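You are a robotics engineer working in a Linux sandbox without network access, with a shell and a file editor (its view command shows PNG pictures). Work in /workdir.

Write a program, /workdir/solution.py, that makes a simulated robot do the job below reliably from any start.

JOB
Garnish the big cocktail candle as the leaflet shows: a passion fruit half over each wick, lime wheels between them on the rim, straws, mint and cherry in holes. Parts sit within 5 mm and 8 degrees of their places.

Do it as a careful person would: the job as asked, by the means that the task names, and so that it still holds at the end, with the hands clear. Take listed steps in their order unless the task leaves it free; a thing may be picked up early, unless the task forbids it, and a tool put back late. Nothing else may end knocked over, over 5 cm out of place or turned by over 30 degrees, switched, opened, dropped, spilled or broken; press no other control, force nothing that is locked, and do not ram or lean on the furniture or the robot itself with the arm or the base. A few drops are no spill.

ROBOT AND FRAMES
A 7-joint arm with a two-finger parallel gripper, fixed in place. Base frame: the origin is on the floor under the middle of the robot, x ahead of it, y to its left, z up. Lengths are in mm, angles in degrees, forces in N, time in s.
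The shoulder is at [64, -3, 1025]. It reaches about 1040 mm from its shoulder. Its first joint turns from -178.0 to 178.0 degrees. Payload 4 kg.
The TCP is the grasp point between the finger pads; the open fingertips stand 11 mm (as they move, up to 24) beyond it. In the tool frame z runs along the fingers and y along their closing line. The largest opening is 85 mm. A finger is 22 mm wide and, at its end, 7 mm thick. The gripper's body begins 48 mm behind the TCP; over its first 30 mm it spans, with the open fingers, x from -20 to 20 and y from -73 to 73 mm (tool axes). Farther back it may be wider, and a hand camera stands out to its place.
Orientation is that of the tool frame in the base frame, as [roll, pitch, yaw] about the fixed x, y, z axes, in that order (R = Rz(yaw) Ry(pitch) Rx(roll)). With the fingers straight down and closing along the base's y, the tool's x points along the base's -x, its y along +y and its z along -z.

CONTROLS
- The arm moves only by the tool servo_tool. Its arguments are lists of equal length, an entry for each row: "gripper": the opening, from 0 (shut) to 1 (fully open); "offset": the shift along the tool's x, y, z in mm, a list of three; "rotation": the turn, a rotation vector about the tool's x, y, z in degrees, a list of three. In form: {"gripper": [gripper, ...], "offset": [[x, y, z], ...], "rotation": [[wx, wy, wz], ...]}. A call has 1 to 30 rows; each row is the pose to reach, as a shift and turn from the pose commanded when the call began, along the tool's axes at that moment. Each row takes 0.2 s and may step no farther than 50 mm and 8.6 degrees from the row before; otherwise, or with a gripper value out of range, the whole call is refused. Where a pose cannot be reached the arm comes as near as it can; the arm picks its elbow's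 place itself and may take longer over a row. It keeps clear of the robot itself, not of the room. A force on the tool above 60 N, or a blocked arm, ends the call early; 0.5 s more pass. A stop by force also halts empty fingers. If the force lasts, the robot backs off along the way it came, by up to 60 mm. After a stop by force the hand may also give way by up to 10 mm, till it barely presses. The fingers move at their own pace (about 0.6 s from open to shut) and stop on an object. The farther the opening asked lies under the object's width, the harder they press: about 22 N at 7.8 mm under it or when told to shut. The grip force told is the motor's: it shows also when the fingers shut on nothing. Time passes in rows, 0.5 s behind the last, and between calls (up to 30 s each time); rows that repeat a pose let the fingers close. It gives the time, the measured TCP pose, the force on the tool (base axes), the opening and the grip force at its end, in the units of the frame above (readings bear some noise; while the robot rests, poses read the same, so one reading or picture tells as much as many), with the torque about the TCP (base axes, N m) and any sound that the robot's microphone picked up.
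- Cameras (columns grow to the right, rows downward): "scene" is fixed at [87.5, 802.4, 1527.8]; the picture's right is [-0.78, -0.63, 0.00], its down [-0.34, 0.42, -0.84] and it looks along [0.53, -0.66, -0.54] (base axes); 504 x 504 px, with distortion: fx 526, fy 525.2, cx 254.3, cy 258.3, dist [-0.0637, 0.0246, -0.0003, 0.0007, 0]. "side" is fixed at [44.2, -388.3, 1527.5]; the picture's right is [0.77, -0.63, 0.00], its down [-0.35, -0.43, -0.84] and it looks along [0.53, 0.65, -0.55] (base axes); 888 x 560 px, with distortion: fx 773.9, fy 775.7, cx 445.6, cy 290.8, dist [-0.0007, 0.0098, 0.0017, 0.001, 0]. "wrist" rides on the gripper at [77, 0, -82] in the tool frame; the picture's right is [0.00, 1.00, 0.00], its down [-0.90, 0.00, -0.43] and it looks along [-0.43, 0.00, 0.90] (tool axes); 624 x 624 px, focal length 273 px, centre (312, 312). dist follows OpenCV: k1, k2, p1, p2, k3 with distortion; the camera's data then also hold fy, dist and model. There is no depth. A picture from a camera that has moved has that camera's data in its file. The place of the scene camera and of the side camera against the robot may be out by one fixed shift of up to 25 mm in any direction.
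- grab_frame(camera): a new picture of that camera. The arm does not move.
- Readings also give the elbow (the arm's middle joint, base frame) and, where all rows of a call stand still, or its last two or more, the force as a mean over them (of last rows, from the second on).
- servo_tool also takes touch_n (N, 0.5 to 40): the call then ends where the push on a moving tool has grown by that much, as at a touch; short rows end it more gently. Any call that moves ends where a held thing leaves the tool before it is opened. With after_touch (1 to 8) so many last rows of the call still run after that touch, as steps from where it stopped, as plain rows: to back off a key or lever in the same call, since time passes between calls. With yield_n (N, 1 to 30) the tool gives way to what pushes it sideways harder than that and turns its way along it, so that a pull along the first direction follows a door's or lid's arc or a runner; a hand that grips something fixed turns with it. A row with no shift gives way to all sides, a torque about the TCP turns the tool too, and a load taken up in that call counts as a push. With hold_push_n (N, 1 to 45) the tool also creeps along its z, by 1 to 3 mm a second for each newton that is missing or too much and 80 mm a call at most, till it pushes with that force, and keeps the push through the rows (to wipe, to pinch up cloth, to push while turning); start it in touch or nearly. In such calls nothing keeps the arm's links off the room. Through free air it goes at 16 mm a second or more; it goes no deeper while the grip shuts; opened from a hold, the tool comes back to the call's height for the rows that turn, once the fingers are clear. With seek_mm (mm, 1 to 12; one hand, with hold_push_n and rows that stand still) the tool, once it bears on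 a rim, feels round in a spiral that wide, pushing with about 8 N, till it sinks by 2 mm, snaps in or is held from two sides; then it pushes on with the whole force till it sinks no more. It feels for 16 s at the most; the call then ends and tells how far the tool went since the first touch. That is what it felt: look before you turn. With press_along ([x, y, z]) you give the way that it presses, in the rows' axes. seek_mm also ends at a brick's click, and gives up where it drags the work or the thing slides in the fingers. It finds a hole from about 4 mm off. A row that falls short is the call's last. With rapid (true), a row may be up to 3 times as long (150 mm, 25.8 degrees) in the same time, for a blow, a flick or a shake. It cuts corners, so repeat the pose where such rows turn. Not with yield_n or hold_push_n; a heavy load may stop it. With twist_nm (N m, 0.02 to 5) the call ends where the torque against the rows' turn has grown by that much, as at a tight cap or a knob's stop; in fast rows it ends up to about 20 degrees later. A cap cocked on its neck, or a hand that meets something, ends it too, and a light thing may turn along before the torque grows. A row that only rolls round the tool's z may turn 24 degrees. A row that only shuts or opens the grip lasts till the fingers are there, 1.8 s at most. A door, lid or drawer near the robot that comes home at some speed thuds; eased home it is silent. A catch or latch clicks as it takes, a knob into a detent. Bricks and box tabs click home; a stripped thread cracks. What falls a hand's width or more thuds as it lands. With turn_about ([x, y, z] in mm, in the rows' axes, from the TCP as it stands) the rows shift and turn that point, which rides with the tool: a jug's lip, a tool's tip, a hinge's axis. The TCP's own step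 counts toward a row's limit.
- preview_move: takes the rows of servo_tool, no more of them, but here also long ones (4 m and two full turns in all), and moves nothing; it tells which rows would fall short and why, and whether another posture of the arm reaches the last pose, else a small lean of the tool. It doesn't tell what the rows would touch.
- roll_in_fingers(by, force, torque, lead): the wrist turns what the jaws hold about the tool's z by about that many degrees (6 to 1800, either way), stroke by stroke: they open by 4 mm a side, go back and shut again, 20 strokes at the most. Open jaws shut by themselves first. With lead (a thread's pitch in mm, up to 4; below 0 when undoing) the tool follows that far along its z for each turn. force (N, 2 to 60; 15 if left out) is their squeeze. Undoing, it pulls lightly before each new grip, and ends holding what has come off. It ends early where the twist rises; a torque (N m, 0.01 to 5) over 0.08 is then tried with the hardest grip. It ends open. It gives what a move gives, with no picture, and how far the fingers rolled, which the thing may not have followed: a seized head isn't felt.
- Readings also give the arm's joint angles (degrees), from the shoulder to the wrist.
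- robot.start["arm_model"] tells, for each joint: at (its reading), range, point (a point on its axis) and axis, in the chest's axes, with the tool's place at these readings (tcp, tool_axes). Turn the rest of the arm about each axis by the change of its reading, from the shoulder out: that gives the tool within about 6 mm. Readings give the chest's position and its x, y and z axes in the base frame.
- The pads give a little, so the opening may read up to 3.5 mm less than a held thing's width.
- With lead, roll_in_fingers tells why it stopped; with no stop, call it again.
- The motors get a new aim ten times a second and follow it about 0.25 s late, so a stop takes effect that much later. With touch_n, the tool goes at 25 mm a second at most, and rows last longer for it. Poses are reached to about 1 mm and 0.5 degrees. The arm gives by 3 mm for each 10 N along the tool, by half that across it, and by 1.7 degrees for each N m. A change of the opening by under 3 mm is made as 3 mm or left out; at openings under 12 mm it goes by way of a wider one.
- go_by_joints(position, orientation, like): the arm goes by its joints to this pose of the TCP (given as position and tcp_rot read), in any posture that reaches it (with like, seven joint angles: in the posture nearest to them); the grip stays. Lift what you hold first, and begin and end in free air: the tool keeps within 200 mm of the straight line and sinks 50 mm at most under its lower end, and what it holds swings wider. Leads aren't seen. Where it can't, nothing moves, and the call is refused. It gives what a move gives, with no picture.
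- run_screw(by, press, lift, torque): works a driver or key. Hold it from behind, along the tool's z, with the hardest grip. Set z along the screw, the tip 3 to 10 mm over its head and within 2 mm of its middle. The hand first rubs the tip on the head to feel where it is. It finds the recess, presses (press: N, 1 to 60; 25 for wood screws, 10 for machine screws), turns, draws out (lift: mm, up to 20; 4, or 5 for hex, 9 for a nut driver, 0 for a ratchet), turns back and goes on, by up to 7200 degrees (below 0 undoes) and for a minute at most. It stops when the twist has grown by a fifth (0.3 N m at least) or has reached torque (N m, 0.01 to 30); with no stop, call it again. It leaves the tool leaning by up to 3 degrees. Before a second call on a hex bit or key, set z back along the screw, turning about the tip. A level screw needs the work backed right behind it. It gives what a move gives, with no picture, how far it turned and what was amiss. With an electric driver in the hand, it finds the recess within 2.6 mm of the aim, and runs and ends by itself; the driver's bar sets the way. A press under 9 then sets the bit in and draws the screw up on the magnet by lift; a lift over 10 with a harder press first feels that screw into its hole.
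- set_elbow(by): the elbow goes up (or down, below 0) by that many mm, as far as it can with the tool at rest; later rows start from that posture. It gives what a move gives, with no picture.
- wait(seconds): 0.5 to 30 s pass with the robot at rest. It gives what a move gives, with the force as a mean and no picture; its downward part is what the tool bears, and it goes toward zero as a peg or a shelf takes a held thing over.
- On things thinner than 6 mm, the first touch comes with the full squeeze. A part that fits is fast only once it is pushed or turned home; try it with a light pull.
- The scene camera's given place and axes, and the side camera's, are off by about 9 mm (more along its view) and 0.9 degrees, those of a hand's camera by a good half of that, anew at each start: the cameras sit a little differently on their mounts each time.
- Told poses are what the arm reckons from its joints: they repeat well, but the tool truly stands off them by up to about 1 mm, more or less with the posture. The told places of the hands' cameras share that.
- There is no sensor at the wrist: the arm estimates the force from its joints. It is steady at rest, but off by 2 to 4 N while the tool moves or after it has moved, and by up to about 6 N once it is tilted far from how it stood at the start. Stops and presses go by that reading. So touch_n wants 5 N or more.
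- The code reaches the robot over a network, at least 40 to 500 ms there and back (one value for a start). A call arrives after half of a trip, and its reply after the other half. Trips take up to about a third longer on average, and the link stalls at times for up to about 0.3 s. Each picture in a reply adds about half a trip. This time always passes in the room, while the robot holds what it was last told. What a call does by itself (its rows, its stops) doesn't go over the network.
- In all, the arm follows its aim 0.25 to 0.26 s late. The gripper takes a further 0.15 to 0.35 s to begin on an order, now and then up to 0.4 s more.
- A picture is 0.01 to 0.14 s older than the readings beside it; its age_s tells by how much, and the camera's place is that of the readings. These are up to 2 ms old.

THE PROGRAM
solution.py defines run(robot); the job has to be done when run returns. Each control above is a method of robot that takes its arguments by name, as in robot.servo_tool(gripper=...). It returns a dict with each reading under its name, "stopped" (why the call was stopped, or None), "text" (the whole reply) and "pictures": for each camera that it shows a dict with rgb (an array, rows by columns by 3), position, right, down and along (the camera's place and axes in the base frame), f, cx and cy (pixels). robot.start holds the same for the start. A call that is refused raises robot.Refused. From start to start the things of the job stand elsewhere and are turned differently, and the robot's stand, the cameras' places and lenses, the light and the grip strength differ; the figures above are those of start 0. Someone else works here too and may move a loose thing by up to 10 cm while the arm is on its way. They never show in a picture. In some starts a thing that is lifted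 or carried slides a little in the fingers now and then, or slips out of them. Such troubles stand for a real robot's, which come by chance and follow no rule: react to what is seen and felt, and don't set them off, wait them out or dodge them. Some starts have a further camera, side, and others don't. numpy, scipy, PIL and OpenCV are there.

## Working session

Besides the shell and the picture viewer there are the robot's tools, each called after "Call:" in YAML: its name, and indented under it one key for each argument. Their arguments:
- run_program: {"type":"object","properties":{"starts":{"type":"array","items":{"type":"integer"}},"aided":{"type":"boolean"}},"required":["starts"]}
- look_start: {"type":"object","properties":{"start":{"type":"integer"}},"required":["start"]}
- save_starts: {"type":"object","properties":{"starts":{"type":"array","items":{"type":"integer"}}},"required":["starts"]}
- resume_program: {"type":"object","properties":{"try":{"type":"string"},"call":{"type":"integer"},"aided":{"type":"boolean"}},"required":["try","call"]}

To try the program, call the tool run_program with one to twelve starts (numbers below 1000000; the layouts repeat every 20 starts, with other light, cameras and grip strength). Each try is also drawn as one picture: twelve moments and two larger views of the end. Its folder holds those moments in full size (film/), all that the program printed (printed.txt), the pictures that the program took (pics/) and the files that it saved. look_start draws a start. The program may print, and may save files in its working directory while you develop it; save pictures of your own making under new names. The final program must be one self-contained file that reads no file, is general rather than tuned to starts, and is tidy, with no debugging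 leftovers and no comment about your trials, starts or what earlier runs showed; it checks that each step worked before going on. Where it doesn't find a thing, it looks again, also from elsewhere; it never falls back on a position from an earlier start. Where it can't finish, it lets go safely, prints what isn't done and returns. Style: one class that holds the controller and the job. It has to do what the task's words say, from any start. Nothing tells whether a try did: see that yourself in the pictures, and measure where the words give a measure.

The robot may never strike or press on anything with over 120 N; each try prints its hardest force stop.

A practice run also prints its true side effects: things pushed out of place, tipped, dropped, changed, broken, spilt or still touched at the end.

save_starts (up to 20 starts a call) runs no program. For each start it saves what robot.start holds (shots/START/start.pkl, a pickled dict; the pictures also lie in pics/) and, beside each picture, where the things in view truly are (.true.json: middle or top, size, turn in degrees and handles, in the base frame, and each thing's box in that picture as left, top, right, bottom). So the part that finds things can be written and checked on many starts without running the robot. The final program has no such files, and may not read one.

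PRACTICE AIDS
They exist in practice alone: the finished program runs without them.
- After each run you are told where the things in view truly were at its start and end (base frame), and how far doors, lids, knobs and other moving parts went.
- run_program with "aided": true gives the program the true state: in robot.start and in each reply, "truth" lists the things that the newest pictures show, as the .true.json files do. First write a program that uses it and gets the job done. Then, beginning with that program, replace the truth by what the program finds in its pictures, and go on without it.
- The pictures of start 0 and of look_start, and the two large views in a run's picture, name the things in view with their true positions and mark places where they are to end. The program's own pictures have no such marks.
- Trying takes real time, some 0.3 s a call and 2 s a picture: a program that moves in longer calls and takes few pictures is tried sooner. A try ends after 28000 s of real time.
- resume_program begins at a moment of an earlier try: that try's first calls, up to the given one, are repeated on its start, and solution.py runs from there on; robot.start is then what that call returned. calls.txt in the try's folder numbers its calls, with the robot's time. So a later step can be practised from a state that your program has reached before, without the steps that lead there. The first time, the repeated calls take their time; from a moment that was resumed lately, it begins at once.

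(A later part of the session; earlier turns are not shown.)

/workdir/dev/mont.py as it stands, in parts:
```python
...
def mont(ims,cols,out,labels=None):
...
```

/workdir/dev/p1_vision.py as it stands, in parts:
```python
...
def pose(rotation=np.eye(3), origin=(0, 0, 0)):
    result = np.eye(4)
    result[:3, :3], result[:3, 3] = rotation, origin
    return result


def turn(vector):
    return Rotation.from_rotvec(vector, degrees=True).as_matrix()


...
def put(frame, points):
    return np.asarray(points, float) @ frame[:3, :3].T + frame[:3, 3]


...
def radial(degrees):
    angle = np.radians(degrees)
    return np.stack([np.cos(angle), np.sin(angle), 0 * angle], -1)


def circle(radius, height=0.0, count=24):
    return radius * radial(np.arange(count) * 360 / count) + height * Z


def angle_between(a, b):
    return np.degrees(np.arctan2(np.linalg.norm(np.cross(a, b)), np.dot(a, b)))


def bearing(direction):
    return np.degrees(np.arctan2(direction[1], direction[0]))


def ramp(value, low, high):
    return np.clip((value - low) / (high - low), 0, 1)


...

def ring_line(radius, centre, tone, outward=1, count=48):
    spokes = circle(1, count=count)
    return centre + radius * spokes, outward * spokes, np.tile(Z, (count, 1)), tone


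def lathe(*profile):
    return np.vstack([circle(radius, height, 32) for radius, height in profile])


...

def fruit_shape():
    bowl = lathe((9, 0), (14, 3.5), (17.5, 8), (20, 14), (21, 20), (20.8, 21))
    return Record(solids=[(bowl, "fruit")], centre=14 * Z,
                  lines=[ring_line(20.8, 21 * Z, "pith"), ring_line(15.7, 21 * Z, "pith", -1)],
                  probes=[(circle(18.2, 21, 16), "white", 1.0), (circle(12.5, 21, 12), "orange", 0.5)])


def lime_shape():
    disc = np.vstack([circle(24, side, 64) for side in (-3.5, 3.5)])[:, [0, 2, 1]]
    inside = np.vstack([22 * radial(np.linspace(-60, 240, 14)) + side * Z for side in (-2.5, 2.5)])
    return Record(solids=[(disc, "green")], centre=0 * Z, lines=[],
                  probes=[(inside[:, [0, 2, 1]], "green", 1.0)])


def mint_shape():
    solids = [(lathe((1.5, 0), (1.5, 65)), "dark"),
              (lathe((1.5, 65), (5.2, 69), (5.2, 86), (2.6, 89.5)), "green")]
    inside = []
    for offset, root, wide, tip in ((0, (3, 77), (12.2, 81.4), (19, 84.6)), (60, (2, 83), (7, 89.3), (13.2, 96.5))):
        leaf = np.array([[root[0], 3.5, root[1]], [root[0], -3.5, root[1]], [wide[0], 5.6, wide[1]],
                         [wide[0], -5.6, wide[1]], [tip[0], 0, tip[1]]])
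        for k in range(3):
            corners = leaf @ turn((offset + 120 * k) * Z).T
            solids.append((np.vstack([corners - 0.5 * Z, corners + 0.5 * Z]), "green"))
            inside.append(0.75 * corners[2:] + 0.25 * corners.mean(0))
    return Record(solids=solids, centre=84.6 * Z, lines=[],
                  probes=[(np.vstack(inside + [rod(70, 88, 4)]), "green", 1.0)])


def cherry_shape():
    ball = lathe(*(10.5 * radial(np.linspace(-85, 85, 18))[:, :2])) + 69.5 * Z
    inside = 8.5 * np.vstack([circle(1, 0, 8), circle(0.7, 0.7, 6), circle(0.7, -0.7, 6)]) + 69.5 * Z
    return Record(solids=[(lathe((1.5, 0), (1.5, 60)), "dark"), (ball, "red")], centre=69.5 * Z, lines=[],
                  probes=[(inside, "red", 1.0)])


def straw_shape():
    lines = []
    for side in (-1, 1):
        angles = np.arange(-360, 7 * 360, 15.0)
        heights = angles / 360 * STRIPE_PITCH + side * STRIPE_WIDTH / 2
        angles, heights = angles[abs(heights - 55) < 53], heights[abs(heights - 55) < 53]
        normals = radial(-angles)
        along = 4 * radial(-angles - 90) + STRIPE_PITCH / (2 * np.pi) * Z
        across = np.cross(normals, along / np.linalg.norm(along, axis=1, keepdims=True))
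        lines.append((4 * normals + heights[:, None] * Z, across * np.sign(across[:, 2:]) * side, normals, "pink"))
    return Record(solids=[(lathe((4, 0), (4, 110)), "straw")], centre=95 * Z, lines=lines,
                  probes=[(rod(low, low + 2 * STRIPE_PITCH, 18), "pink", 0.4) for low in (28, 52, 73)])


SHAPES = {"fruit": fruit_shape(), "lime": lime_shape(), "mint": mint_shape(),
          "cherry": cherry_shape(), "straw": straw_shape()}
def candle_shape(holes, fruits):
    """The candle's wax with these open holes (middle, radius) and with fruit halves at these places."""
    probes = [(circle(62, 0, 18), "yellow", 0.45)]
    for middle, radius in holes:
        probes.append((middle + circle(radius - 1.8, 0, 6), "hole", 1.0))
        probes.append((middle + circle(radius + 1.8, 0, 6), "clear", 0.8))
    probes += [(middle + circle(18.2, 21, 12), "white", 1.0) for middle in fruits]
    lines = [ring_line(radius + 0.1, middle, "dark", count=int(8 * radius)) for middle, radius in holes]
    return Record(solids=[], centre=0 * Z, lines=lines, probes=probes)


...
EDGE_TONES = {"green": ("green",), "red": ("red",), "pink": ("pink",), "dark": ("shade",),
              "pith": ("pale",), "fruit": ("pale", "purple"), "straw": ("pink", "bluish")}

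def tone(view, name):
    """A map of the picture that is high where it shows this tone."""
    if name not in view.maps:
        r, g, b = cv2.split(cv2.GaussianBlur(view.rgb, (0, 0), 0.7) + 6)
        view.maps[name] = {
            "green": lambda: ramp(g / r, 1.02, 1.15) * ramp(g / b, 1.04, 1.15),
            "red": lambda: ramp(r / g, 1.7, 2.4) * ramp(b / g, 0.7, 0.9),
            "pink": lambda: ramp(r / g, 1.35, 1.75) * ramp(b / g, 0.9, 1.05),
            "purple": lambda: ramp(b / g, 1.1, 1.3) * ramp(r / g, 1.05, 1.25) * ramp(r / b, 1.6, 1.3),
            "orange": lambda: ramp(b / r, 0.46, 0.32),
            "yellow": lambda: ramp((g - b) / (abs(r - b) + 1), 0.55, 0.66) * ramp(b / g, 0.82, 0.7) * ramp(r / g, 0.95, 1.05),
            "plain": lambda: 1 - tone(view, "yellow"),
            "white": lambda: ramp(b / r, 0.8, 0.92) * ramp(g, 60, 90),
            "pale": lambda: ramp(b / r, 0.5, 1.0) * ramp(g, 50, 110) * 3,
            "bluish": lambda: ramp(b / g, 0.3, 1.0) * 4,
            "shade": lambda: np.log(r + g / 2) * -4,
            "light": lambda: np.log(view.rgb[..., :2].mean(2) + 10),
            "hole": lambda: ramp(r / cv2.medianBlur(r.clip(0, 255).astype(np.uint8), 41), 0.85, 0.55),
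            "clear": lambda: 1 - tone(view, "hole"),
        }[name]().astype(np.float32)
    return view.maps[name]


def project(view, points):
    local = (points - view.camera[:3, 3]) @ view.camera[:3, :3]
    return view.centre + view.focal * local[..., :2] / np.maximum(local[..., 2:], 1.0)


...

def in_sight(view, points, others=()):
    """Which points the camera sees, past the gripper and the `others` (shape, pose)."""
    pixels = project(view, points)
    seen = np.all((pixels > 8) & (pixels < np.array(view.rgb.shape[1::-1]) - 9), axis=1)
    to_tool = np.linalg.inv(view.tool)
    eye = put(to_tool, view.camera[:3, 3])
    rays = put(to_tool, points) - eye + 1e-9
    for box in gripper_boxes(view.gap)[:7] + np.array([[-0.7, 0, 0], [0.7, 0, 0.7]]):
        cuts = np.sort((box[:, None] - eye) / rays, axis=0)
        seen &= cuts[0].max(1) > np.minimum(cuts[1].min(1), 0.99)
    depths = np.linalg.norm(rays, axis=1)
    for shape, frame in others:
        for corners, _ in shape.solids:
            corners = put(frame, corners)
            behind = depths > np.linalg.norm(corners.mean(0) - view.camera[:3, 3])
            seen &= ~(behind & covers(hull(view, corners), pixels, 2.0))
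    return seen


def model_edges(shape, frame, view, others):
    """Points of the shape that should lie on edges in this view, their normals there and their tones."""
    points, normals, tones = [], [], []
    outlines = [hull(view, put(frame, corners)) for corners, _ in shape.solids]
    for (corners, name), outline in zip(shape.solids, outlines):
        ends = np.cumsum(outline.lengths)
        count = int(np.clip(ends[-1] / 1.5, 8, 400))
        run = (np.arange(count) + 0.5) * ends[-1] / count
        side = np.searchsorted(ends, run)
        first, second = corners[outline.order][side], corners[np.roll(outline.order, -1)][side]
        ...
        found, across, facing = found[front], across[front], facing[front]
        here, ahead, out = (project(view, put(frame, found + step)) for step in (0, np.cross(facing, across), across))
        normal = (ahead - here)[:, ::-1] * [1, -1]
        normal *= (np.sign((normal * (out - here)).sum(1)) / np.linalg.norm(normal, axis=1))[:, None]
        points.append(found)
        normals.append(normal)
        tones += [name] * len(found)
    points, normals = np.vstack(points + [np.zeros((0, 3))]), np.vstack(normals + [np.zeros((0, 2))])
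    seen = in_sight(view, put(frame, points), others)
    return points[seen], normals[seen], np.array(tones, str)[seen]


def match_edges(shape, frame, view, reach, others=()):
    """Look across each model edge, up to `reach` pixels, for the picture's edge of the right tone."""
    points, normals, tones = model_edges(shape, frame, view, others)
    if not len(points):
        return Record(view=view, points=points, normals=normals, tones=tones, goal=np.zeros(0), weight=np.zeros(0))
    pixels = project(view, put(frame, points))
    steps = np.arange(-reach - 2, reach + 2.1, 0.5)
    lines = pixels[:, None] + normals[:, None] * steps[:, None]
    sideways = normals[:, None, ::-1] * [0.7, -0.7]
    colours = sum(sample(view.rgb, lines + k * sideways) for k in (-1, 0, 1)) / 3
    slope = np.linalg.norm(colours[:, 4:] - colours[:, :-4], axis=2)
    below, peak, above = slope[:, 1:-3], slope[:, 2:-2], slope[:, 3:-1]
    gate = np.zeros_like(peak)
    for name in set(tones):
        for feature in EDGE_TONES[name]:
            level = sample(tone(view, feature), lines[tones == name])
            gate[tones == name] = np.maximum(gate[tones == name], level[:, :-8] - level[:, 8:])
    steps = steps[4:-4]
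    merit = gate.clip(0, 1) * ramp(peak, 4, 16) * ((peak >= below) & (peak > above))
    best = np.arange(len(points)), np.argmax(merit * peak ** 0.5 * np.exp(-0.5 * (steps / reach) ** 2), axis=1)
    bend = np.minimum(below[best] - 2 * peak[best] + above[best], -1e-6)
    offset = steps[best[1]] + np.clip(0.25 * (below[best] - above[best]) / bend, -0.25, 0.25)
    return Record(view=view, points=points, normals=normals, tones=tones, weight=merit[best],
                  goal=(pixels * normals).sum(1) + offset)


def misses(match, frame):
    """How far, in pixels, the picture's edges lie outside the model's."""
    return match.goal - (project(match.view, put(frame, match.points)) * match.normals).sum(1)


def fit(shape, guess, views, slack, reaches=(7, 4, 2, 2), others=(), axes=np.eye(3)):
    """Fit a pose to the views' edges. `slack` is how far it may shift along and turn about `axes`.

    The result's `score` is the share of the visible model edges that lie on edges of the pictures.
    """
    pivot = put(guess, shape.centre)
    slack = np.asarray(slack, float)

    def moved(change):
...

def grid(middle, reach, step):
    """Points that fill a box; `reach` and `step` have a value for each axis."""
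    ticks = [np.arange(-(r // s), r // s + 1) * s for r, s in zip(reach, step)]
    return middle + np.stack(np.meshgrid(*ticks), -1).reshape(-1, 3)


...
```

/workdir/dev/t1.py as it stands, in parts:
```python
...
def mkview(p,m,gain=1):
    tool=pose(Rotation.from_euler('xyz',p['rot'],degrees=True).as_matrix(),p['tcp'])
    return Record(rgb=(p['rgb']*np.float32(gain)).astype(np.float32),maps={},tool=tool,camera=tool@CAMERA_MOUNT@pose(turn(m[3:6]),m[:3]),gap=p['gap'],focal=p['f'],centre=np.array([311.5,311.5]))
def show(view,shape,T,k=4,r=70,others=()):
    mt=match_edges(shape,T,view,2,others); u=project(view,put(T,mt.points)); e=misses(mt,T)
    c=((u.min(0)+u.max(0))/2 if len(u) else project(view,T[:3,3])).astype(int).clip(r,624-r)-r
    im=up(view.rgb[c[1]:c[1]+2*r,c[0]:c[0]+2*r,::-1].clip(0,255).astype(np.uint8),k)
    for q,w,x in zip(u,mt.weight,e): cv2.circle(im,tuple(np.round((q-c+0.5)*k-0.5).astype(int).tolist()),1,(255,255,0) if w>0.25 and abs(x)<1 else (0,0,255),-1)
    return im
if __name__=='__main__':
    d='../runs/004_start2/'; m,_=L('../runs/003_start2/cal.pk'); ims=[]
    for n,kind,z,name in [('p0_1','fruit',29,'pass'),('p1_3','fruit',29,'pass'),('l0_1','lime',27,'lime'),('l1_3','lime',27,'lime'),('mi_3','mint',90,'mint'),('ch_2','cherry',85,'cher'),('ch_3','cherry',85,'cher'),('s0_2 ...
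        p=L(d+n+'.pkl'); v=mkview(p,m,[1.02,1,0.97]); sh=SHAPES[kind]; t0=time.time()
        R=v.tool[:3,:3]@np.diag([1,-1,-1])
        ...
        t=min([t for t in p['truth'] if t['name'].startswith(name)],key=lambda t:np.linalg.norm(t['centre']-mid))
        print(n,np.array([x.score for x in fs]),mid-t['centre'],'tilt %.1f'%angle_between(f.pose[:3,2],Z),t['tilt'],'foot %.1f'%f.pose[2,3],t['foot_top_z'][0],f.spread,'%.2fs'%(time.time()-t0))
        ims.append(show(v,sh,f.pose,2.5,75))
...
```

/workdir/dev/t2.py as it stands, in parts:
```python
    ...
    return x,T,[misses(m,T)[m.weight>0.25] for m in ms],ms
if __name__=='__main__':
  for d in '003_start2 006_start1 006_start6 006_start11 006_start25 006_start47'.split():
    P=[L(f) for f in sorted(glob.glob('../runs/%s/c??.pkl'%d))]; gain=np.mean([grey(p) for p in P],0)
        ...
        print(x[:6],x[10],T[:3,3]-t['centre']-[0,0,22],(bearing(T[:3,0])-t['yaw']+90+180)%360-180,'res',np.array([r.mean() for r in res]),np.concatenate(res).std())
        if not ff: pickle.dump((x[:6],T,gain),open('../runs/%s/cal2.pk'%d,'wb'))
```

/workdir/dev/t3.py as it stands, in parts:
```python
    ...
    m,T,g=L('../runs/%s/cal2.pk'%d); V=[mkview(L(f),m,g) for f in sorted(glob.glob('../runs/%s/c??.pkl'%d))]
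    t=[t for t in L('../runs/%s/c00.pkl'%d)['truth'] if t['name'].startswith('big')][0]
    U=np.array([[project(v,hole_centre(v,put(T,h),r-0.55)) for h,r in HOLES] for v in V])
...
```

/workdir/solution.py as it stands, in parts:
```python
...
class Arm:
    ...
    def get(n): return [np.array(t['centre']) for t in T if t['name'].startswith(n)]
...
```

View /workdir/dev/a.png

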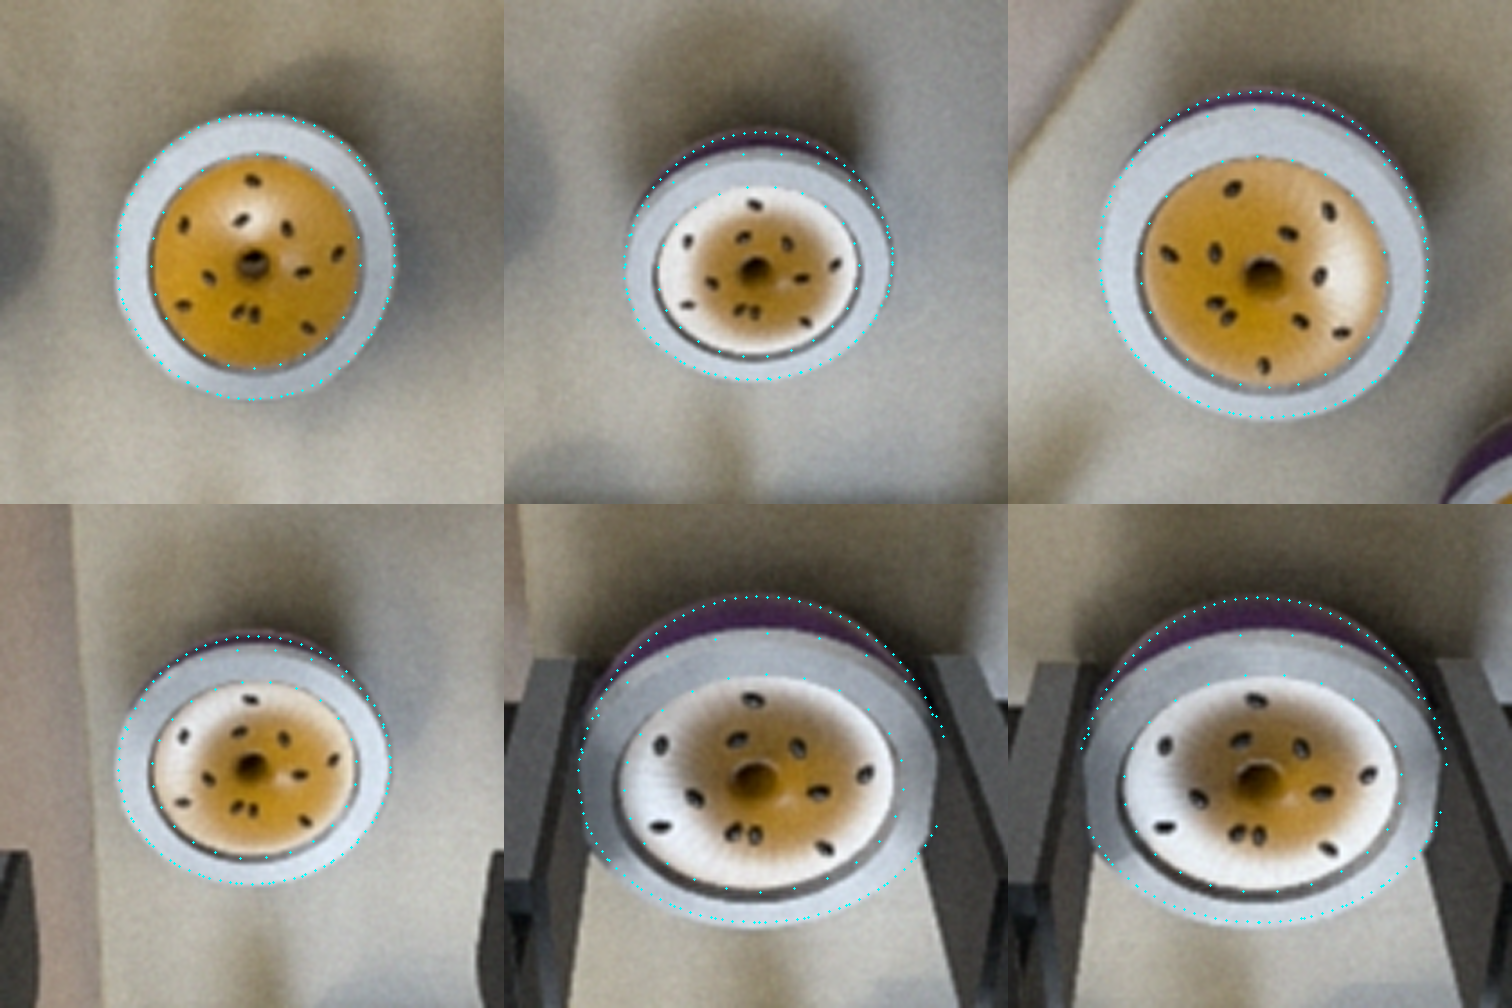

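```bash
cd /workdir/dev; python - <<'E'
s=open('p1_vision.py').read()
a=s.index('def ring_line'); b=s.index('def lathe')
s=s[:a]+'''def ring_line(radius, height, slope, tone, outward=1):
    """A circle on a surface that slopes by so many degrees; the tone lies inside it if `outward` is 1."""
    spokes = circle(1, count=int(24 + 3 * radius))
    cos, sin = radial(slope)[:2]
    return radius * spokes + height * Z, outward * (cos * spokes - sin * Z), sin * spokes + cos * Z, tone


'''+s[b:]
a=s.index('def fruit_shape'); b=s.index('def lime_shape')
s=s[:a]+'''def fruit_shape():
    bowl = lathe((9, 0), (14.3, 3.5), (17.8, 8), (20.3, 14), (21, 19), (20.8, 21))
    return Record(solids=[(bowl, "any")], centre=14 * Z,
                  lines=[ring_line(20.9, 19.3, 80, "pith"), ring_line(15.9, 21, 0, "any"),
                         ring_line(2.5, 17.5, 0, "dark")],
                  probes=[(circle(18.2, 21, 16), "white", 1.0), (circle(8, 19, 12), "orange", 0.5)])


'''+s[b:]
s=s.replace('''"pith": ("pale",), "fruit": ("pale", "purple"),''','''"pith": ("unpurple",), "any": (),''')
s=s.replace('''            "orange": lambda''','''            "unpurple": lambda: 1 - tone(view, "purple"),
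            "orange": lambda''')
s=s.replace('''    gate = np.zeros_like(peak)
''','''    gate = np.zeros_like(peak) + (tones == "any")[:, None]
''')
s=s.replace('''    lines = [ring_line(radius + 0.1, middle, "dark", count=int(8 * radius)) for middle, radius in holes]
    return Record(solids=[], centre=0 * Z, lines=lines, probes=probes)''','''    return Record(centre=0 * Z, probes=probes)''')
open('p1_vision.py','w').write(s)
E
cat > t5.py <<'E'
from t2 import *
NAME={'fruit':'pass','lime':'lime','mint':'mint','cherry':'cher','straw':'stri'}; MID={'fruit':10.5,'lime':0,'mint':48.5,'cherry':40,'straw':55}
def sets(kind):
    for d in '003_start2 006_start1 006_start6 006_start11 006_start25 006_start47'.split():
        m,T,g=L('../runs/%s/cal2.pk'%d); P=[L(f) for f in sorted(glob.glob('../runs/%s/%s??.pkl'%(d,'b' if kind in('fruit','lime') else 'm')))]
        V=[mkview(p,m,g) for p in P]
        for t in L('../runs/%s/c00.pkl'%d)['truth'] if 0 else P[0]['truth']:
            if t['name'].startswith(NAME[kind]): yield d,V,t
def regress(sh,items):
    rows={}
    for V,P in items:
        for v in V:
            mt=match_edges(sh,P,v,2); e=misses(mt,P); 
            if not len(e): continue
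            rad=mt.points*[1,1,0]; r=np.linalg.norm(rad,axis=1); rad=rad/r[:,None]
            J=np.stack([((project(v,put(P,mt.points+dd))-project(v,put(P,mt.points)))*mt.normals).sum(1) for dd in (rad,Z)],1)
            for k in range(len(e)):
                rows.setdefault(KEY(mt.tones[k],r[k],mt.points[k]),[]).append([*J[k],e[k],mt.weight[k]])
    for k,a in sorted(rows.items()):
        a=np.array(a); ok=a[:,3]>0.25; b=a[ok]
        if len(b)<20: continue
        s=least_squares(lambda x:np.r_[b[:,:2]@x-b[:,2],x*2],[0,0],loss='cauchy',f_scale=0.4)
        print(k,len(a),'ok %.2f'%ok.mean(),'dr,dz',s.x,'med px %.2f mm %.2f'%(np.median(b[:,2]),np.median(b[:,2]/np.linalg.norm(b[:,:2],axis=1))),'mad %.2f'%np.median(abs(s.fun)))
KEY=lambda t,r,p:(str(t),int(round(r/2)*2),int(round(p[2]/3)*3))
if __name__=='__main__':
    sh=SHAPES['fruit']; items=[]
    for d,V,t in sets('fruit'):
        f=fit(sh,pose(origin=[*t['centre'][:2],908]),V,[2,2,0.3,0.1,0.1,0.1],(3,2,2)); items.append((V,f.pose))
        g=fit(sh,pose(origin=[*t['centre'][:2],908]),V[-1:],[3,3,3,4,4,0.1],(5,3,2,2))
        print(d,'%.2f'%f.score,f.pose[:3,3]-t['centre']+[0,0,11],g.pose[:3,3]-f.pose[:3,3],'%.1f'%angle_between(g.pose[:3,2],Z))
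    regress(sh,items)
E
python t5.py
```

```text
003_start2 0.80 [-0.05  0.02  0.65] [ 1.21 -1.1  -1.47] 2.3
003_start2 0.85 [-0.05 -0.11  0.68] [-1.2   0.58  1.36] 0.5
003_start2 0.79 [ 0.28 -0.32  0.5 ] [-1.62  0.36  1.3 ] 0.1
006_start1 0.75 [-0.67  0.77 -0.15] [ 0.08 -0.13 -1.13] 2.8
006_start1 0.90 [-1.02  1.09  0.08] [-0.3  -0.06  0.81] 1.1
006_start1 0.81 [-0.94  0.49  0.06] [-1.17 -0.66  0.86] 4.5
006_start6 0.75 [-0.65  0.15 -0.05] [ 0.84 -0.34 -0.04] 3.4
006_start6 0.89 [-0.8   0.21  0.08] [-0.37  0.11  0.51] 1.5
006_start6 0.75 [-0.49  0.07 -0.08] [-0.63 -0.51 -0.25] 3.7
006_start11 0.80 [-0.4   0.17 -0.1 ] [ 0.61  0.17 -0.62] 4.8
006_start11 0.93 [-0.28  0.44  0.14] [-0.18 -0.02  0.84] 0.6
006_start11 0.83 [ 0.39  0.52 -0.01] [-0.75 -0.39  0.41] 2.6
006_start25 0.80 [-0.59 -0.3   0.11] [-0.48  0.21 -1.25] 1.6
006_start25 0.92 [-1.3  -0.02  0.17] [-0.1   0.16  1.16] 0.6
006_start25 0.72 [-0.99  0.64 -0.01] [-1.34  0.11  0.78] 3.3
006_start47 0.77 [ 0.09  0.35 -0.12] [ 0.64  0.04 -0.98] 6.6
006_start47 0.89 [-0.03 -0.32  0.04] [ 0.29 -0.32  0.31] 1.3
006_start47 0.76 [ 0.73 -1.15  0.08] [-1.07 -0.46  1.02] 3.6
('any', 14, 3) 31 ok 1.00 dr,dz [ 0.31 -0.02] med px 0.43 mm 0.28 mad 0.19
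('any', 16, 21) 3195 ok 1.00 dr,dz [0.34 0.08] med px 0.50 mm 0.34 mad 0.28
('any', 18, 9) 192 ok 0.99 dr,dz [-0.51 -0.95] med px -0.05 mm -0.03 mad 0.36
('any', 20, 12) 21 ok 1.00 dr,dz [ 0.03 -0.01] med px 0.05 mm 0.03 mad 0.46
('any', 20, 15) 1269 ok 0.98 dr,dz [0.26 2.67] med px -0.59 mm -0.40 mad 0.33
('any', 20, 18) 1465 ok 1.00 dr,dz [0.02 0.18] med px -0.02 mm -0.01 mad 0.35
('any', 20, 21) 3137 ok 1.00 dr,dz [ 0.09 -0.41] med px -0.10 mm -0.07 mad 0.23
('dark', 2, 18) 1395 ok 0.99 dr,dz [0.06 1.03] med px 0.02 mm 0.02 mad 0.28
('pith', 20, 18) 931 ok 0.15 dr,dz [0.54 0.31] med px 0.64 mm 0.32 mad 0.26
```

```bash
cd /workdir/dev; python - <<'E'
s=open('p1_vision.py').read()
s=s.replace("(9, 0), (14.3, 3.5), (17.8, 8), (20.3, 14), (21, 19), (20.8, 21))","(9, 0), (14.3, 3.5), (17.7, 8), (19.6, 13), (20.9, 18.5), (20.9, 20.7))")
s=s.replace('ring_line(20.9, 19.3, 80, "pith"), ring_line(15.9, 21, 0, "any")','ring_line(20.9, 19.0, 80, "pith"), ring_line(16.25, 21, 0, "any")').replace('ring_line(2.5, 17.5','ring_line(2.5, 18.5')
s=s.replace('''"pith": ("unpurple",)''','''"pith": ("greenish",)''').replace('''"unpurple": lambda: 1 - tone(view, "purple"),''','''"greenish": lambda: 2 * np.log(g),''')
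open('p1_vision.py','w').write(s)
E
cat >> t5.py <<'E'
    mont([show(V[-1],sh,P,4,42) for V,P in items[:3]+items[6:9]+items[15:]],3,'a.png')
E
python t5.py
```

```text
003_start2 0.89 [ 0.03 -0.02  0.64] [ 1.08 -0.97 -1.25] 1.7
003_start2 0.94 [-0.05 -0.12  0.75] [-0.87  0.45  1.04] 0.6
003_start2 0.94 [ 0.17 -0.36  0.56] [-1.41  0.39  1.18] 0.3
006_start1 0.91 [-0.41  0.82 -0.17] [-1.05 -0.18 -1.37] 1.3
006_start1 1.00 [-0.99  1.07  0.01] [-0.31  0.93  1.01] 2.7
006_start1 0.96 [-1.07  0.47  0.13] [-0.71 -0.06  1.2 ] 0.5
006_start6 0.89 [-0.51  0.16 -0.11] [ 0.36 -0.2  -0.19] 1.9
006_start6 0.96 [-0.73  0.17  0.03] [-0.9   1.09  1.05] 4.2
006_start6 0.96 [-0.69  0.02 -0.03] [ 0.07 -0.11 -0.12] 0.4
006_start11 0.92 [-0.38  0.16 -0.22] [-0.08  0.05 -0.86] 1.8
006_start11 0.99 [-0.21  0.41  0.03] [-0.3   0.93  0.92] 2.7
006_start11 0.98 [0.16 0.53 0.07] [-0.15 -0.09  0.44] 0.5
006_start25 0.91 [-0.63 -0.28  0.02] [-0.19  0.28 -0.93] 1.9
006_start25 1.00 [-1.28 -0.08  0.11] [-0.25  0.77  1.24] 1.6
006_start25 0.92 [-1.22  0.71 -0.05] [-0.76  0.19  0.92] 0.4
006_start47 0.86 [ 0.01  0.26 -0.31] [-0.28 -0.07 -1.39] 2.1
006_start47 0.97 [ 0.03 -0.29 -0.02] [0.08 0.52 0.56] 1.7
006_start47 0.93 [ 0.62 -1.17  0.23] [-0.78  0.02  1.18] 0.4
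('any', 14, 3) 33 ok 1.00 dr,dz [0.37 0.  ] med px 0.39 mm 0.26 mad 0.18
('any', 16, 21) 3240 ok 1.00 dr,dz [0.01 0.17] med px 0.04 mm 0.03 mad 0.23
('any', 18, 9) 225 ok 1.00 dr,dz [-0.27 -0.67] med px 0.06 mm 0.03 mad 0.45
('any', 20, 12) 649 ok 0.99 dr,dz [1.24 5.2 ] med px -0.50 mm -0.34 mad 0.30
('any', 20, 15) 61 ok 1.00 dr,dz [-0.12  0.02] med px -0.25 mm -0.14 mad 0.39
('any', 20, 18) 1382 ok 1.00 dr,dz [0.16 0.8 ] med px 0.02 mm 0.01 mad 0.36
('any', 20, 21) 3738 ok 1.00 dr,dz [ 0.02 -0.1 ] med px -0.04 mm -0.03 mad 0.24
('dark', 2, 18) 1395 ok 1.00 dr,dz [0.09 0.15] med px 0.10 mm 0.07 mad 0.27
('pith', 20, 18) 931 ok 1.00 dr,dz [ 0.02 -0.27] med px 0.10 mm 0.07 mad 0.29
```

View /workdir/dev/a.png

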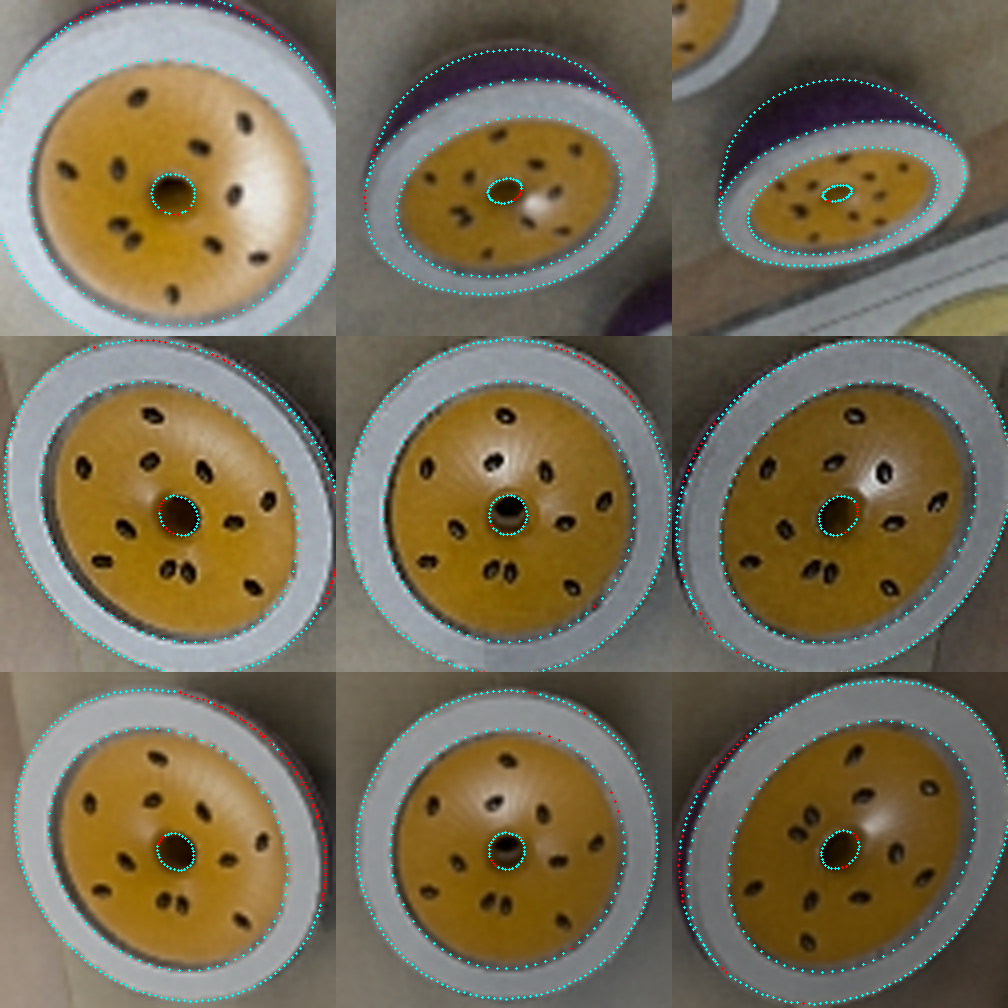

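```bash
cd /workdir/dev; sed -i "s#m,_=L('../runs/003_start2/cal.pk')#m,_,g=L('../runs/003_start2/cal2.pk')#; s/mkview(p,m,\[1.02,1,0.97\])/mkview(p,m,g)/" t1.py; python t1.py; cat > t6.py <<'E'
import t5
from t5 import *
for kind in ['lime','straw','cherry','mint']:
    sh=SHAPES[kind]; items=[]; log=[]
    for d,V,t in sets(kind):
        yaws={'straw':(0,90,180,270),'mint':(0,30,60,90)}.get(kind,(0,))
        z={'lime':937,'straw':906}.get(kind,905)
        f=max((fit(sh,pose(turn((t['yaw']+a)*Z),[*t['centre'][:2],z]),V,[3,3,2,2,2,3 if kind=='lime' else 40],(10,6,3,2,2)) for a in yaws),key=lambda f:f.score); items.append((V,f.pose))
        log.append([f.score,*(put(f.pose,MID[kind]*Z)-t['centre'])[:2],f.pose[2,3]-z,angle_between(f.pose[:3,2],Z),t['tilt'],(bearing(f.pose[:3,0])-t['yaw']+60)%120-60])
    print(kind); print(np.array(log).T)
    t5.KEY={'lime':lambda t,r,p:(str(t),),'straw':lambda t,r,p:(str(t),0 if p[2]<0.01 else 2 if p[2]>109.9 else 1),'cherry':lambda t,r,p:(str(t),),'mint':lambda t,r,p:(str(t),int(r//5)*5,int(p[2]>88))}[kind]
    regress(sh,items)
E
python t6.py
```

```text
p0_1 [0.62] [-0.93 -0.08 -2.43] tilt 5.1 0 foot 906.1 908.0 [0.44 0.14 0.53 0.84 0.57 3.25] 0.04s
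p1_3 [0.86] [-0.64  2.06  2.97] tilt 2.1 0 foot 1022.5 1019.0 [0.32 0.09 0.38 0.6  0.54 2.73] 0.03s
l0_1 [0.93] [-0.18 -1.19 -0.72] tilt 1.2 0 foot 936.3 913.0 [0.6  0.33 0.76 0.58 5.98 1.19] 0.01s
l1_3 [0.7] [-0.03  0.15  0.46] tilt 0.9 0 foot 1037.5 1014.0 [0.66 0.23 0.8  0.45 5.98 0.81] 0.02s
mi_3 [0.35 0.38 0.58 0.4 ] [0.26 3.16 1.44] tilt 3.7 3 foot 991.0 988.0 [0.44 0.15 0.61 0.2  0.47 0.59] 0.11s
ch_2 [0.81] [-0.42 -1.79 -1.5 ] tilt 4.4 4 foot 1043.6 1045.0 [ 0.84  0.18  1.16  0.58  0.75 14.87] 0.02s
ch_3 [0.52] [-5.44  0.67 -4.27] tilt 4.5 8 foot 984.9 988.0 [ 1.06  0.2   1.17  0.81  0.87 15.71] 0.02s
s0_2 [0.53 0.51 0.48 0.5 ] [ 0.05 -1.72 -2.99] tilt 0.9 0 foot 1018.0 1021.0 [ 1.88  0.32  2.06  0.32  0.83 13.18] 0.07s
s0_3 [0.77 0.76 0.72 0.72] [-0.65 -0.09 -1.3 ] tilt 0.4 0 foot 987.7 989.0 [ 1.68  0.29  1.95  0.24  0.75 13.15] 0.06s
s1_3 [0.6  0.57 0.   0.59] [-0.48 -1.46 -1.92] tilt 0.6 0 foot 987.1 989.0 [ 1.88  0.29  2.07  0.36  0.79 14.61] 0.07s
lime
[[ 0.8   0.86  0.81  0.89  0.97  0.85  0.85  0.97  0.84  0.83  1.    0.84  0.9   0.89  0.81  0.88  0.95  0.82]
 [-0.05 -0.09 -0.2  -1.15 -0.   -0.08 -0.78 -0.47 -0.48 -0.1   0.21  0.3   0.08  0.27  0.65 -0.82 -0.73 -0.72]
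 [-0.27 -0.26 -0.44  0.42  0.69  0.38 -0.49 -0.35 -0.44 -0.43 -0.13 -0.18 -0.29 -0.65 -0.26  0.61 -0.57 -1.25]
 [ 0.03  0.22  0.07 -1.34 -0.91 -1.24 -1.04 -0.84 -0.97 -1.18 -0.77 -0.94 -0.16 -0.75 -1.43 -1.21 -0.72 -0.73]
 [ 0.37  0.47  0.25  0.71  0.4   0.57  0.45  0.22  0.08  0.6   0.24  0.86  0.48  0.1   0.03  0.4   0.11  0.49]
 [ 0.    0.    0.    0.    0.    0.    0.    0.    0.    0.    0.    0.    0.    0.    0.    0.    0.    0.  ]
 [-0.22  0.12  0.49  0.01  0.01 -0.36  0.05  0.07 -0.22 -0.18 -0.18  0.21  0.8   0.63  0.59 -0.64 -0.37 -0.39]]
('green',) 4196 ok 0.93 dr,dz [-0.09  0.02] med px -0.07 mm -0.08 mad 0.22
straw
[[  0.59   0.65   0.62   0.7    0.58   0.72   0.54   0.65   0.7    0.7    0.67   0.68]
 [ -0.4   -0.18   0.04   0.22  -0.22  -0.15  -0.2   -0.15   0.24   0.5   -0.22  -1.01]
 [ -0.42   0.37   0.82   0.74   0.26   0.15   0.9    0.75   0.47   0.57  -0.41  -0.17]
 [ -0.66  -0.39  -0.14  -0.97  -1.11  -1.38  -1.26  -0.68  -1.1   -1.06  -0.26  -1.84]
 [  0.23   0.07   0.17   0.34   0.24   0.26   0.15   0.23   0.31   0.19   0.16   0.3 ]
 [  0.     0.     0.     0.     0.     0.     0.     0.     0.     0.     0.     0.  ]
 [-27.84 -32.33 -46.9  -47.69 -36.5  -37.02  -3.34 -38.69 -52.15 -42.04 -41.45 -17.36]]
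('pink', 1) 1985 ok 0.74 dr,dz [-0.03 -0.03] med px 0.05 mm 0.04 mad 0.14
('straw', 1) 3232 ok 0.73 dr,dz [-0.11  0.  ] med px -0.16 mm -0.12 mad 0.36
('straw', 2) 480 ok 0.84 dr,dz [-0.06 -0.15] med px -0.18 mm -0.10 mad 0.44
cherry
[[ 0.59  0.67  0.68  0.6   0.67  0.72]
 [ 0.04 -0.55 -0.9   0.1  -0.31 -0.64]
 [-0.27  0.2   0.66 -0.16 -0.31  0.06]
 [ 0.6   0.03  0.23  0.25  0.1   0.16]
 [ 2.58  1.6   1.65  1.54  1.88  1.66]
 [ 3.    3.    3.    3.    3.    3.  ]
 [ 3.61  2.39  0.23  4.56  3.47  3.83]]
('dark',) 818 ok 0.65 dr,dz [0.26 0.01] med px 0.32 mm 0.26 mad 0.24
('red',) 956 ok 0.98 dr,dz [-0.62  0.91] med px -0.50 mm -0.38 mad 0.24
mint
[[ 0.76  0.77  0.78  0.82  0.77  0.75]
 [-0.12  0.59 -0.13  0.82 -0.94  0.26]
 [ 3.29  3.88  3.43  3.19  3.43  3.55]
 [ 0.36 -0.15  0.1   0.15 -0.15 -0.13]
 [ 2.98  2.25  1.82  2.33  1.89  2.03]
 [ 3.    3.    3.    3.    3.    3.  ]
 [ 0.13 -0.28 -0.55 -0.56  0.09 -1.54]]
('dark', 0, 0) 762 ok 0.66 dr,dz [ 0.15 -0.02] med px 0.18 mm 0.17 mad 0.18
('green', 5, 0) 189 ok 0.92 dr,dz [0.53 0.24] med px 0.59 mm 0.47 mad 0.30
('green', 5, 1) 235 ok 0.92 dr,dz [0.6  0.44] med px 0.75 mm 0.58 mad 0.23
('green', 10, 0) 413 ok 0.96 dr,dz [-0.22 -0.13] med px -0.11 mm -0.08 mad 0.28
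('green', 10, 1) 436 ok 0.94 dr,dz [0.46 0.4 ] med px 0.53 mm 0.49 mad 0.29
('green', 15, 0) 522 ok 0.98 dr,dz [ 0.09 -0.11] med px 0.09 mm 0.09 mad 0.21
```

View /workdir/dev/a.png

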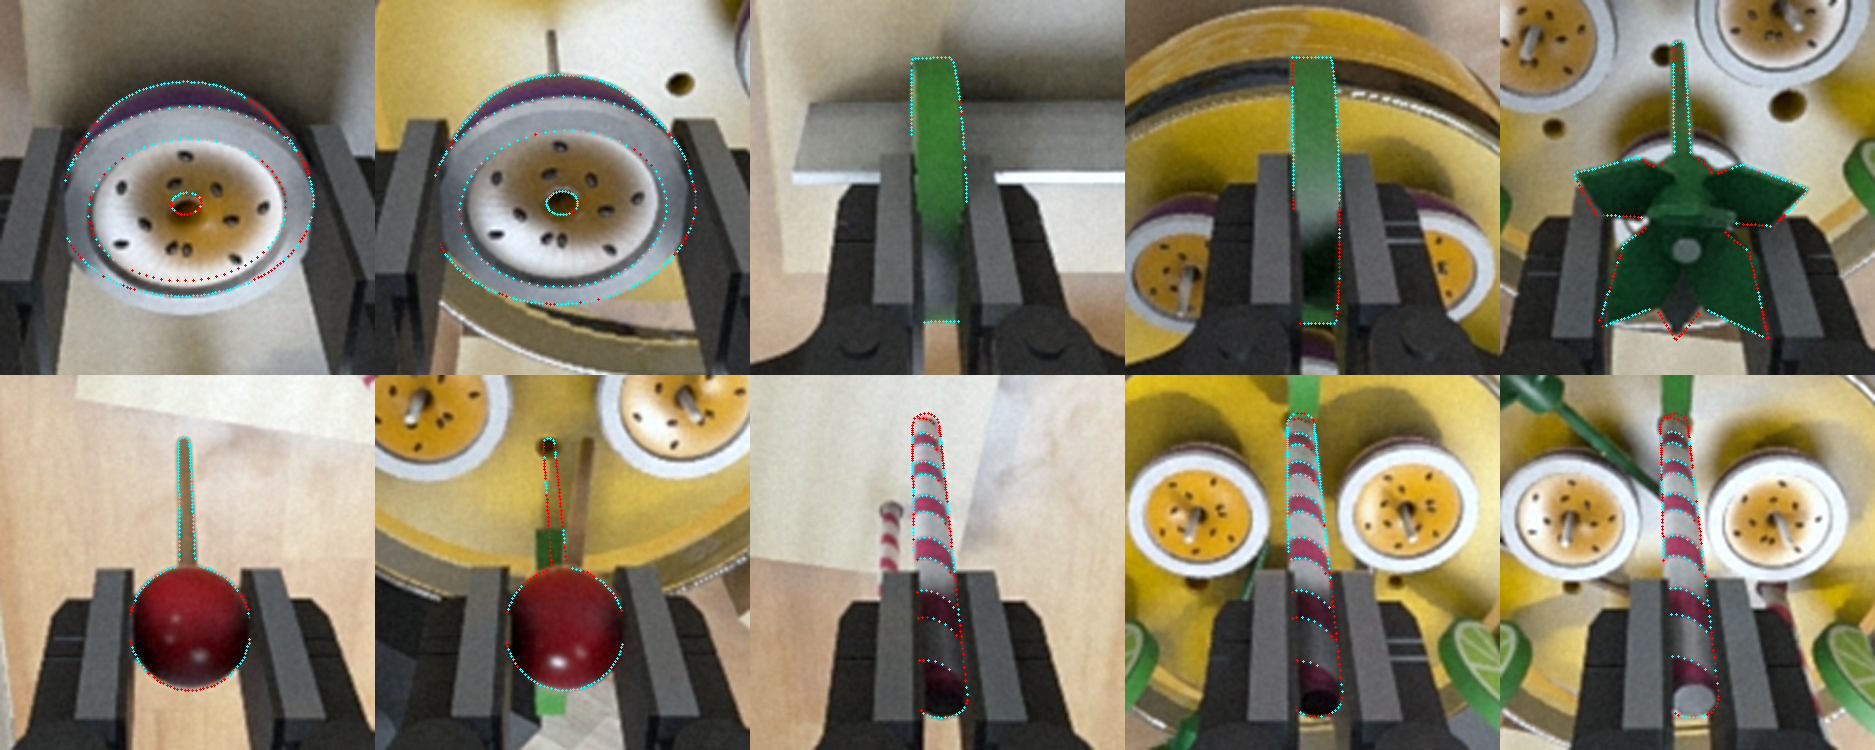

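```bash
cd /workdir/dev; python - <<'E'
s=open('p1_vision.py').read()
s=s.replace('''ring_line(16.25, 21, 0, "any"),
                         ring_line(2.5''','''ring_line(16.25, 21, 0, "any"),
                         ring_line(16.1, 19.6, -90, "any"), ring_line(2.5''')
s=s.replace("(lathe((1.5, 0), (1.5, 65)), \"dark\")","(lathe((1.6, 0), (1.6, 65)), \"dark\")").replace("(5.2, 69), (5.2, 86), (2.6, 89.5)","(5.6, 69), (5.6, 86), (3, 90)").replace("(60, (2, 83), (7, 89.3), (13.2, 96.5))","(60, (2, 83), (7.4, 89.6), (13.7, 96.9))")
s=s.replace("10.5 * radial","10.2 * radial").replace('(lathe((1.5, 0), (1.5, 60)), "dark")','(lathe((1.6, 0), (1.6, 60)), "dark")')
s=s.replace('(lathe((4, 0), (4, 110)), "straw")','(lathe((3.92, 0), (3.92, 110)), "any")')
s=s.replace(''', "straw": ("pink", "bluish")}''','}')
s=s.replace('''def in_sight(view, points, others=()):
    """Which points the camera sees, past the gripper and the `others` (shape, pose)."""''','''def in_sight(view, points, others=(), floor=0.0):
    """Which points the camera sees over the level `floor`, past the gripper and the `others` (shape, pose)."""''')
s=s.replace("- 9), axis=1)\n","- 9), axis=1) & (points[:, 2] > floor)\n")
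s=s.replace("def model_edges(shape, frame, view, others):","def model_edges(shape, frame, view, others, floor):").replace("put(frame, points), others)","put(frame, points), others, floor)")
s=s.replace("def match_edges(shape, frame, view, reach, others=()):","def match_edges(shape, frame, view, reach, others=(), floor=0.0):").replace("model_edges(shape, frame, view, others)\n","model_edges(shape, frame, view, others, floor)\n")
a=s.index('def fit('); b=s.index('def grid(')
s=s[:a]+'''def fit(shape, guess, views, slack, starts=(0,), others=(), floor=0.0, axes=np.eye(3)):
    """Fit a pose to the views' edges. `slack` is how far it may shift along and turn about `axes`.

    Each of the `starts` is a first shift and turn, and the best fit from them is kept. Its `score` is
    the share of the visible model edges that lie on edges of the pictures.
    """
    pivot = put(guess, shape.centre)
    slack = np.asarray(slack, float)

    def moved(change):
        rotation = turn(axes @ change[3:])
        return pose(rotation, pivot + axes @ change[:3] - rotation @ pivot) @ guess

    def errors(matches, change):
        frame = moved(change)
        return np.concatenate([misses(match, frame) for match in matches])

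    def refined(change, reaches):
        for reach in reaches:
            matches = [match_edges(shape, moved(change), view, reach, others, floor) for view in views]
            weight = np.concatenate([match.weight for match in matches])
            error = errors(matches, change)
            slopes = np.stack([error - errors(matches, change + 0.1 * step) for step in np.eye(6)], 1) * 10 * slack
            for width in (reach, reach / 2, reach / 3):
                trust = 0.4 * weight / (1 + (error / width) ** 2) ** 2
                normal = slopes.T @ (trust[:, None] * slopes) + np.eye(6)
                change = change + slack * np.linalg.solve(normal, slopes.T @ (trust * error) - change / slack)
                error = errors(matches, change)
        hits = ramp(abs(error), 1.5, 0.5) * ramp(weight, 0, 0.4)
        score = hits.sum() / max(len(hits), 30)
        return Record(pose=moved(change), change=change, score=score, count=len(hits),
                      merit=score - 0.004 * np.sum((change / slack) ** 2))

    tries = [refined(np.zeros(6) + start, (5, 3, 2)) for start in starts]
    return refined(max(tries, key=lambda found: found.merit).change, (2, 2))


def variations(**values):
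    """All mixes of these shifts (x, y, z) and turns (rx, ry, rz), as starts for a fit."""
    ticks = [values.get(name, [0]) for name in ("x", "y", "z", "rx", "ry", "rz")]
    return np.stack(np.meshgrid(*ticks), -1).reshape(-1, 6)


'''+s[b:]
open('p1_vision.py','w').write(s)
E
cat > t7.py <<'E'
from t5 import *
d='../runs/004_start2/'; m,_,g=L('../runs/003_start2/cal2.pk'); ims=[]
ST={'fruit':variations(x=[-3,0,3],z=[-2,2]),'lime':variations(x=[-3,3]),'mint':variations(rx=[-6,0,6],ry=[-6,0,6],rz=[0,30,60,90]),'cherry':variations(rx=[-9,-3,3,9],ry=[-9,-3,3,9]),'straw':variations(ry=[-4,4],rz=[0,120,240])}
for n,kind,z in [(a+'_%d'%k,'fruit',29) for a in('p0','p1','p2') for k in (1,2,3)]+[('l0_1','lime',27),('l1_3','lime',27),('l2_3','lime',27),('mi_2','mint',90),('mi_3','mint',90),('ch_2','cherry',85),('ch_3','cherry',85),('s0_2','straw',109),('s0_3','straw',109),('s1_2','straw',109),('s1_3','straw',109)]:
    p=L(d+n+'.pkl'); v=mkview(p,m,g); sh=SHAPES[kind]; t0=time.time()
    R=v.tool[:3,:3]@np.diag([1,-1,-1])
    f=fit(sh,pose(R,put(v.tool,[8*(kind=='mint'),0,z])),[v],[3,1,3,5,5,4 if kind in('lime','fruit') else 400],ST[kind],axes=v.tool[:3,:3])
    mid=put(f.pose,MID[kind]*Z)
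    t=min([t for t in p['truth'] if t['name'].startswith(NAME[kind])],key=lambda t:np.linalg.norm(t['centre']-mid))
    print(n,'%.2f'%f.score,(mid-t['centre'])@v.tool[:3,:3],'tilt %.1f'%angle_between(f.pose[:3,2],Z),t['tilt'],f.change,'%.2fs'%(time.time()-t0))
    ims.append(show(v,sh,f.pose,2,75))
mont(ims,5,'a.png')
E
python t7.py
```

```text
p0_1 0.76 [-0.8  -0.76  0.27] tilt 0.6 0 [-0.26 -0.28 -0.03 -0.29 -0.56  1.01] 0.09s
p0_2 0.78 [ 2.06 -0.   -2.26] tilt 1.6 0 [ 1.96 -0.31 -2.36  0.32  1.62 -1.58] 0.08s
p0_3 0.77 [ 2.12 -0.18 -2.73] tilt 1.8 0 [ 2.14 -0.34 -2.43  0.53  1.83 -0.98] 0.08s
p1_1 0.78 [-0.72 -0.25  0.12] tilt 0.7 0 [-0.22 -0.29  0.42 -0.54 -0.51  0.11] 0.07s
p1_2 0.78 [ 1.16 -0.7  -2.15] tilt 1.4 0 [ 1.75 -0.3  -1.64  0.11  1.33 -0.63] 0.08s
p1_3 0.79 [ 1.99 -0.64 -2.85] tilt 2.1 0 [ 2.35 -0.48 -2.34  0.89  1.8  -1.57] 0.07s
p2_1 0.81 [-0.54 -0.02  0.43] tilt 0.5 1 [-0.54 -0.31  0.03  0.1  -0.58  0.53] 0.08s
p2_2 0.78 [ 2.08 -0.65 -1.82] tilt 1.6 1 [ 1.44 -0.33 -2.02  0.76  1.26 -0.95] 0.07s
p2_3 0.76 [ 1.68 -0.66 -2.64] tilt 2.1 0 [ 1.81 -0.37 -4.93  0.31  1.88 -0.6 ] 0.08s
l0_1 0.87 [-1.13 -0.19  0.65] tilt 1.3 0 [-0.72  0.07  0.55  1.34  0.02 -0.58] 0.02s
l1_3 0.74 [-0.03 -0.43 -0.5 ] tilt 0.3 0 [-0.13 -0.2  -0.3  -0.49  0.   -0.1 ] 0.02s
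l2_3 0.83 [-0.53  0.51 -0.61] tilt 0.6 0 [ 0.03  0.36  2.09  0.75  0.44 -2.05] 0.02s
mi_2 0.68 [ 3.17 -0.07 -0.38] tilt 3.8 3 [ 4.93  0.4  -1.32 -3.6  -1.49 63.29] 0.50s
mi_3 0.66 [ 2.63  0.35 -0.39] tilt 3.6 3 [ 4.82  0.47 -1.04 -3.46 -1.05 63.37] 0.48s
ch_2 0.80 [-1.11 -0.47  0.36] tilt 3.9 4 [ 2.5  -0.05  0.24 -1.13  3.52 12.31] 0.10s
ch_3 0.71 [-3.25  0.74  2.89] tilt 8.8 8 [  0.09   0.35   1.93  -7.96   3.74 -10.75] 0.11s
s0_2 0.77 [-1.75  0.08 -0.33] tilt 1.1 0 [ 0.26 -0.06 -0.72  0.25  1.02 51.81] 0.05s
s0_3 0.80 [-1.49  0.43 -0.53] tilt 0.7 0 [ 0.83 -0.38 -0.63 -0.31  0.73 40.82] 0.05s
s1_2 0.83 [-1.73 -0.21 -0.02] tilt 1.5 0 [ 1.25 -0.17 -0.41  0.92  1.29 79.01] 0.05s
s1_3 0.84 [-1.7  -0.45 -2.43] tilt 1.0 0 [ 2.04  0.1  -2.24  1.14  0.94 96.02] 0.05s
```

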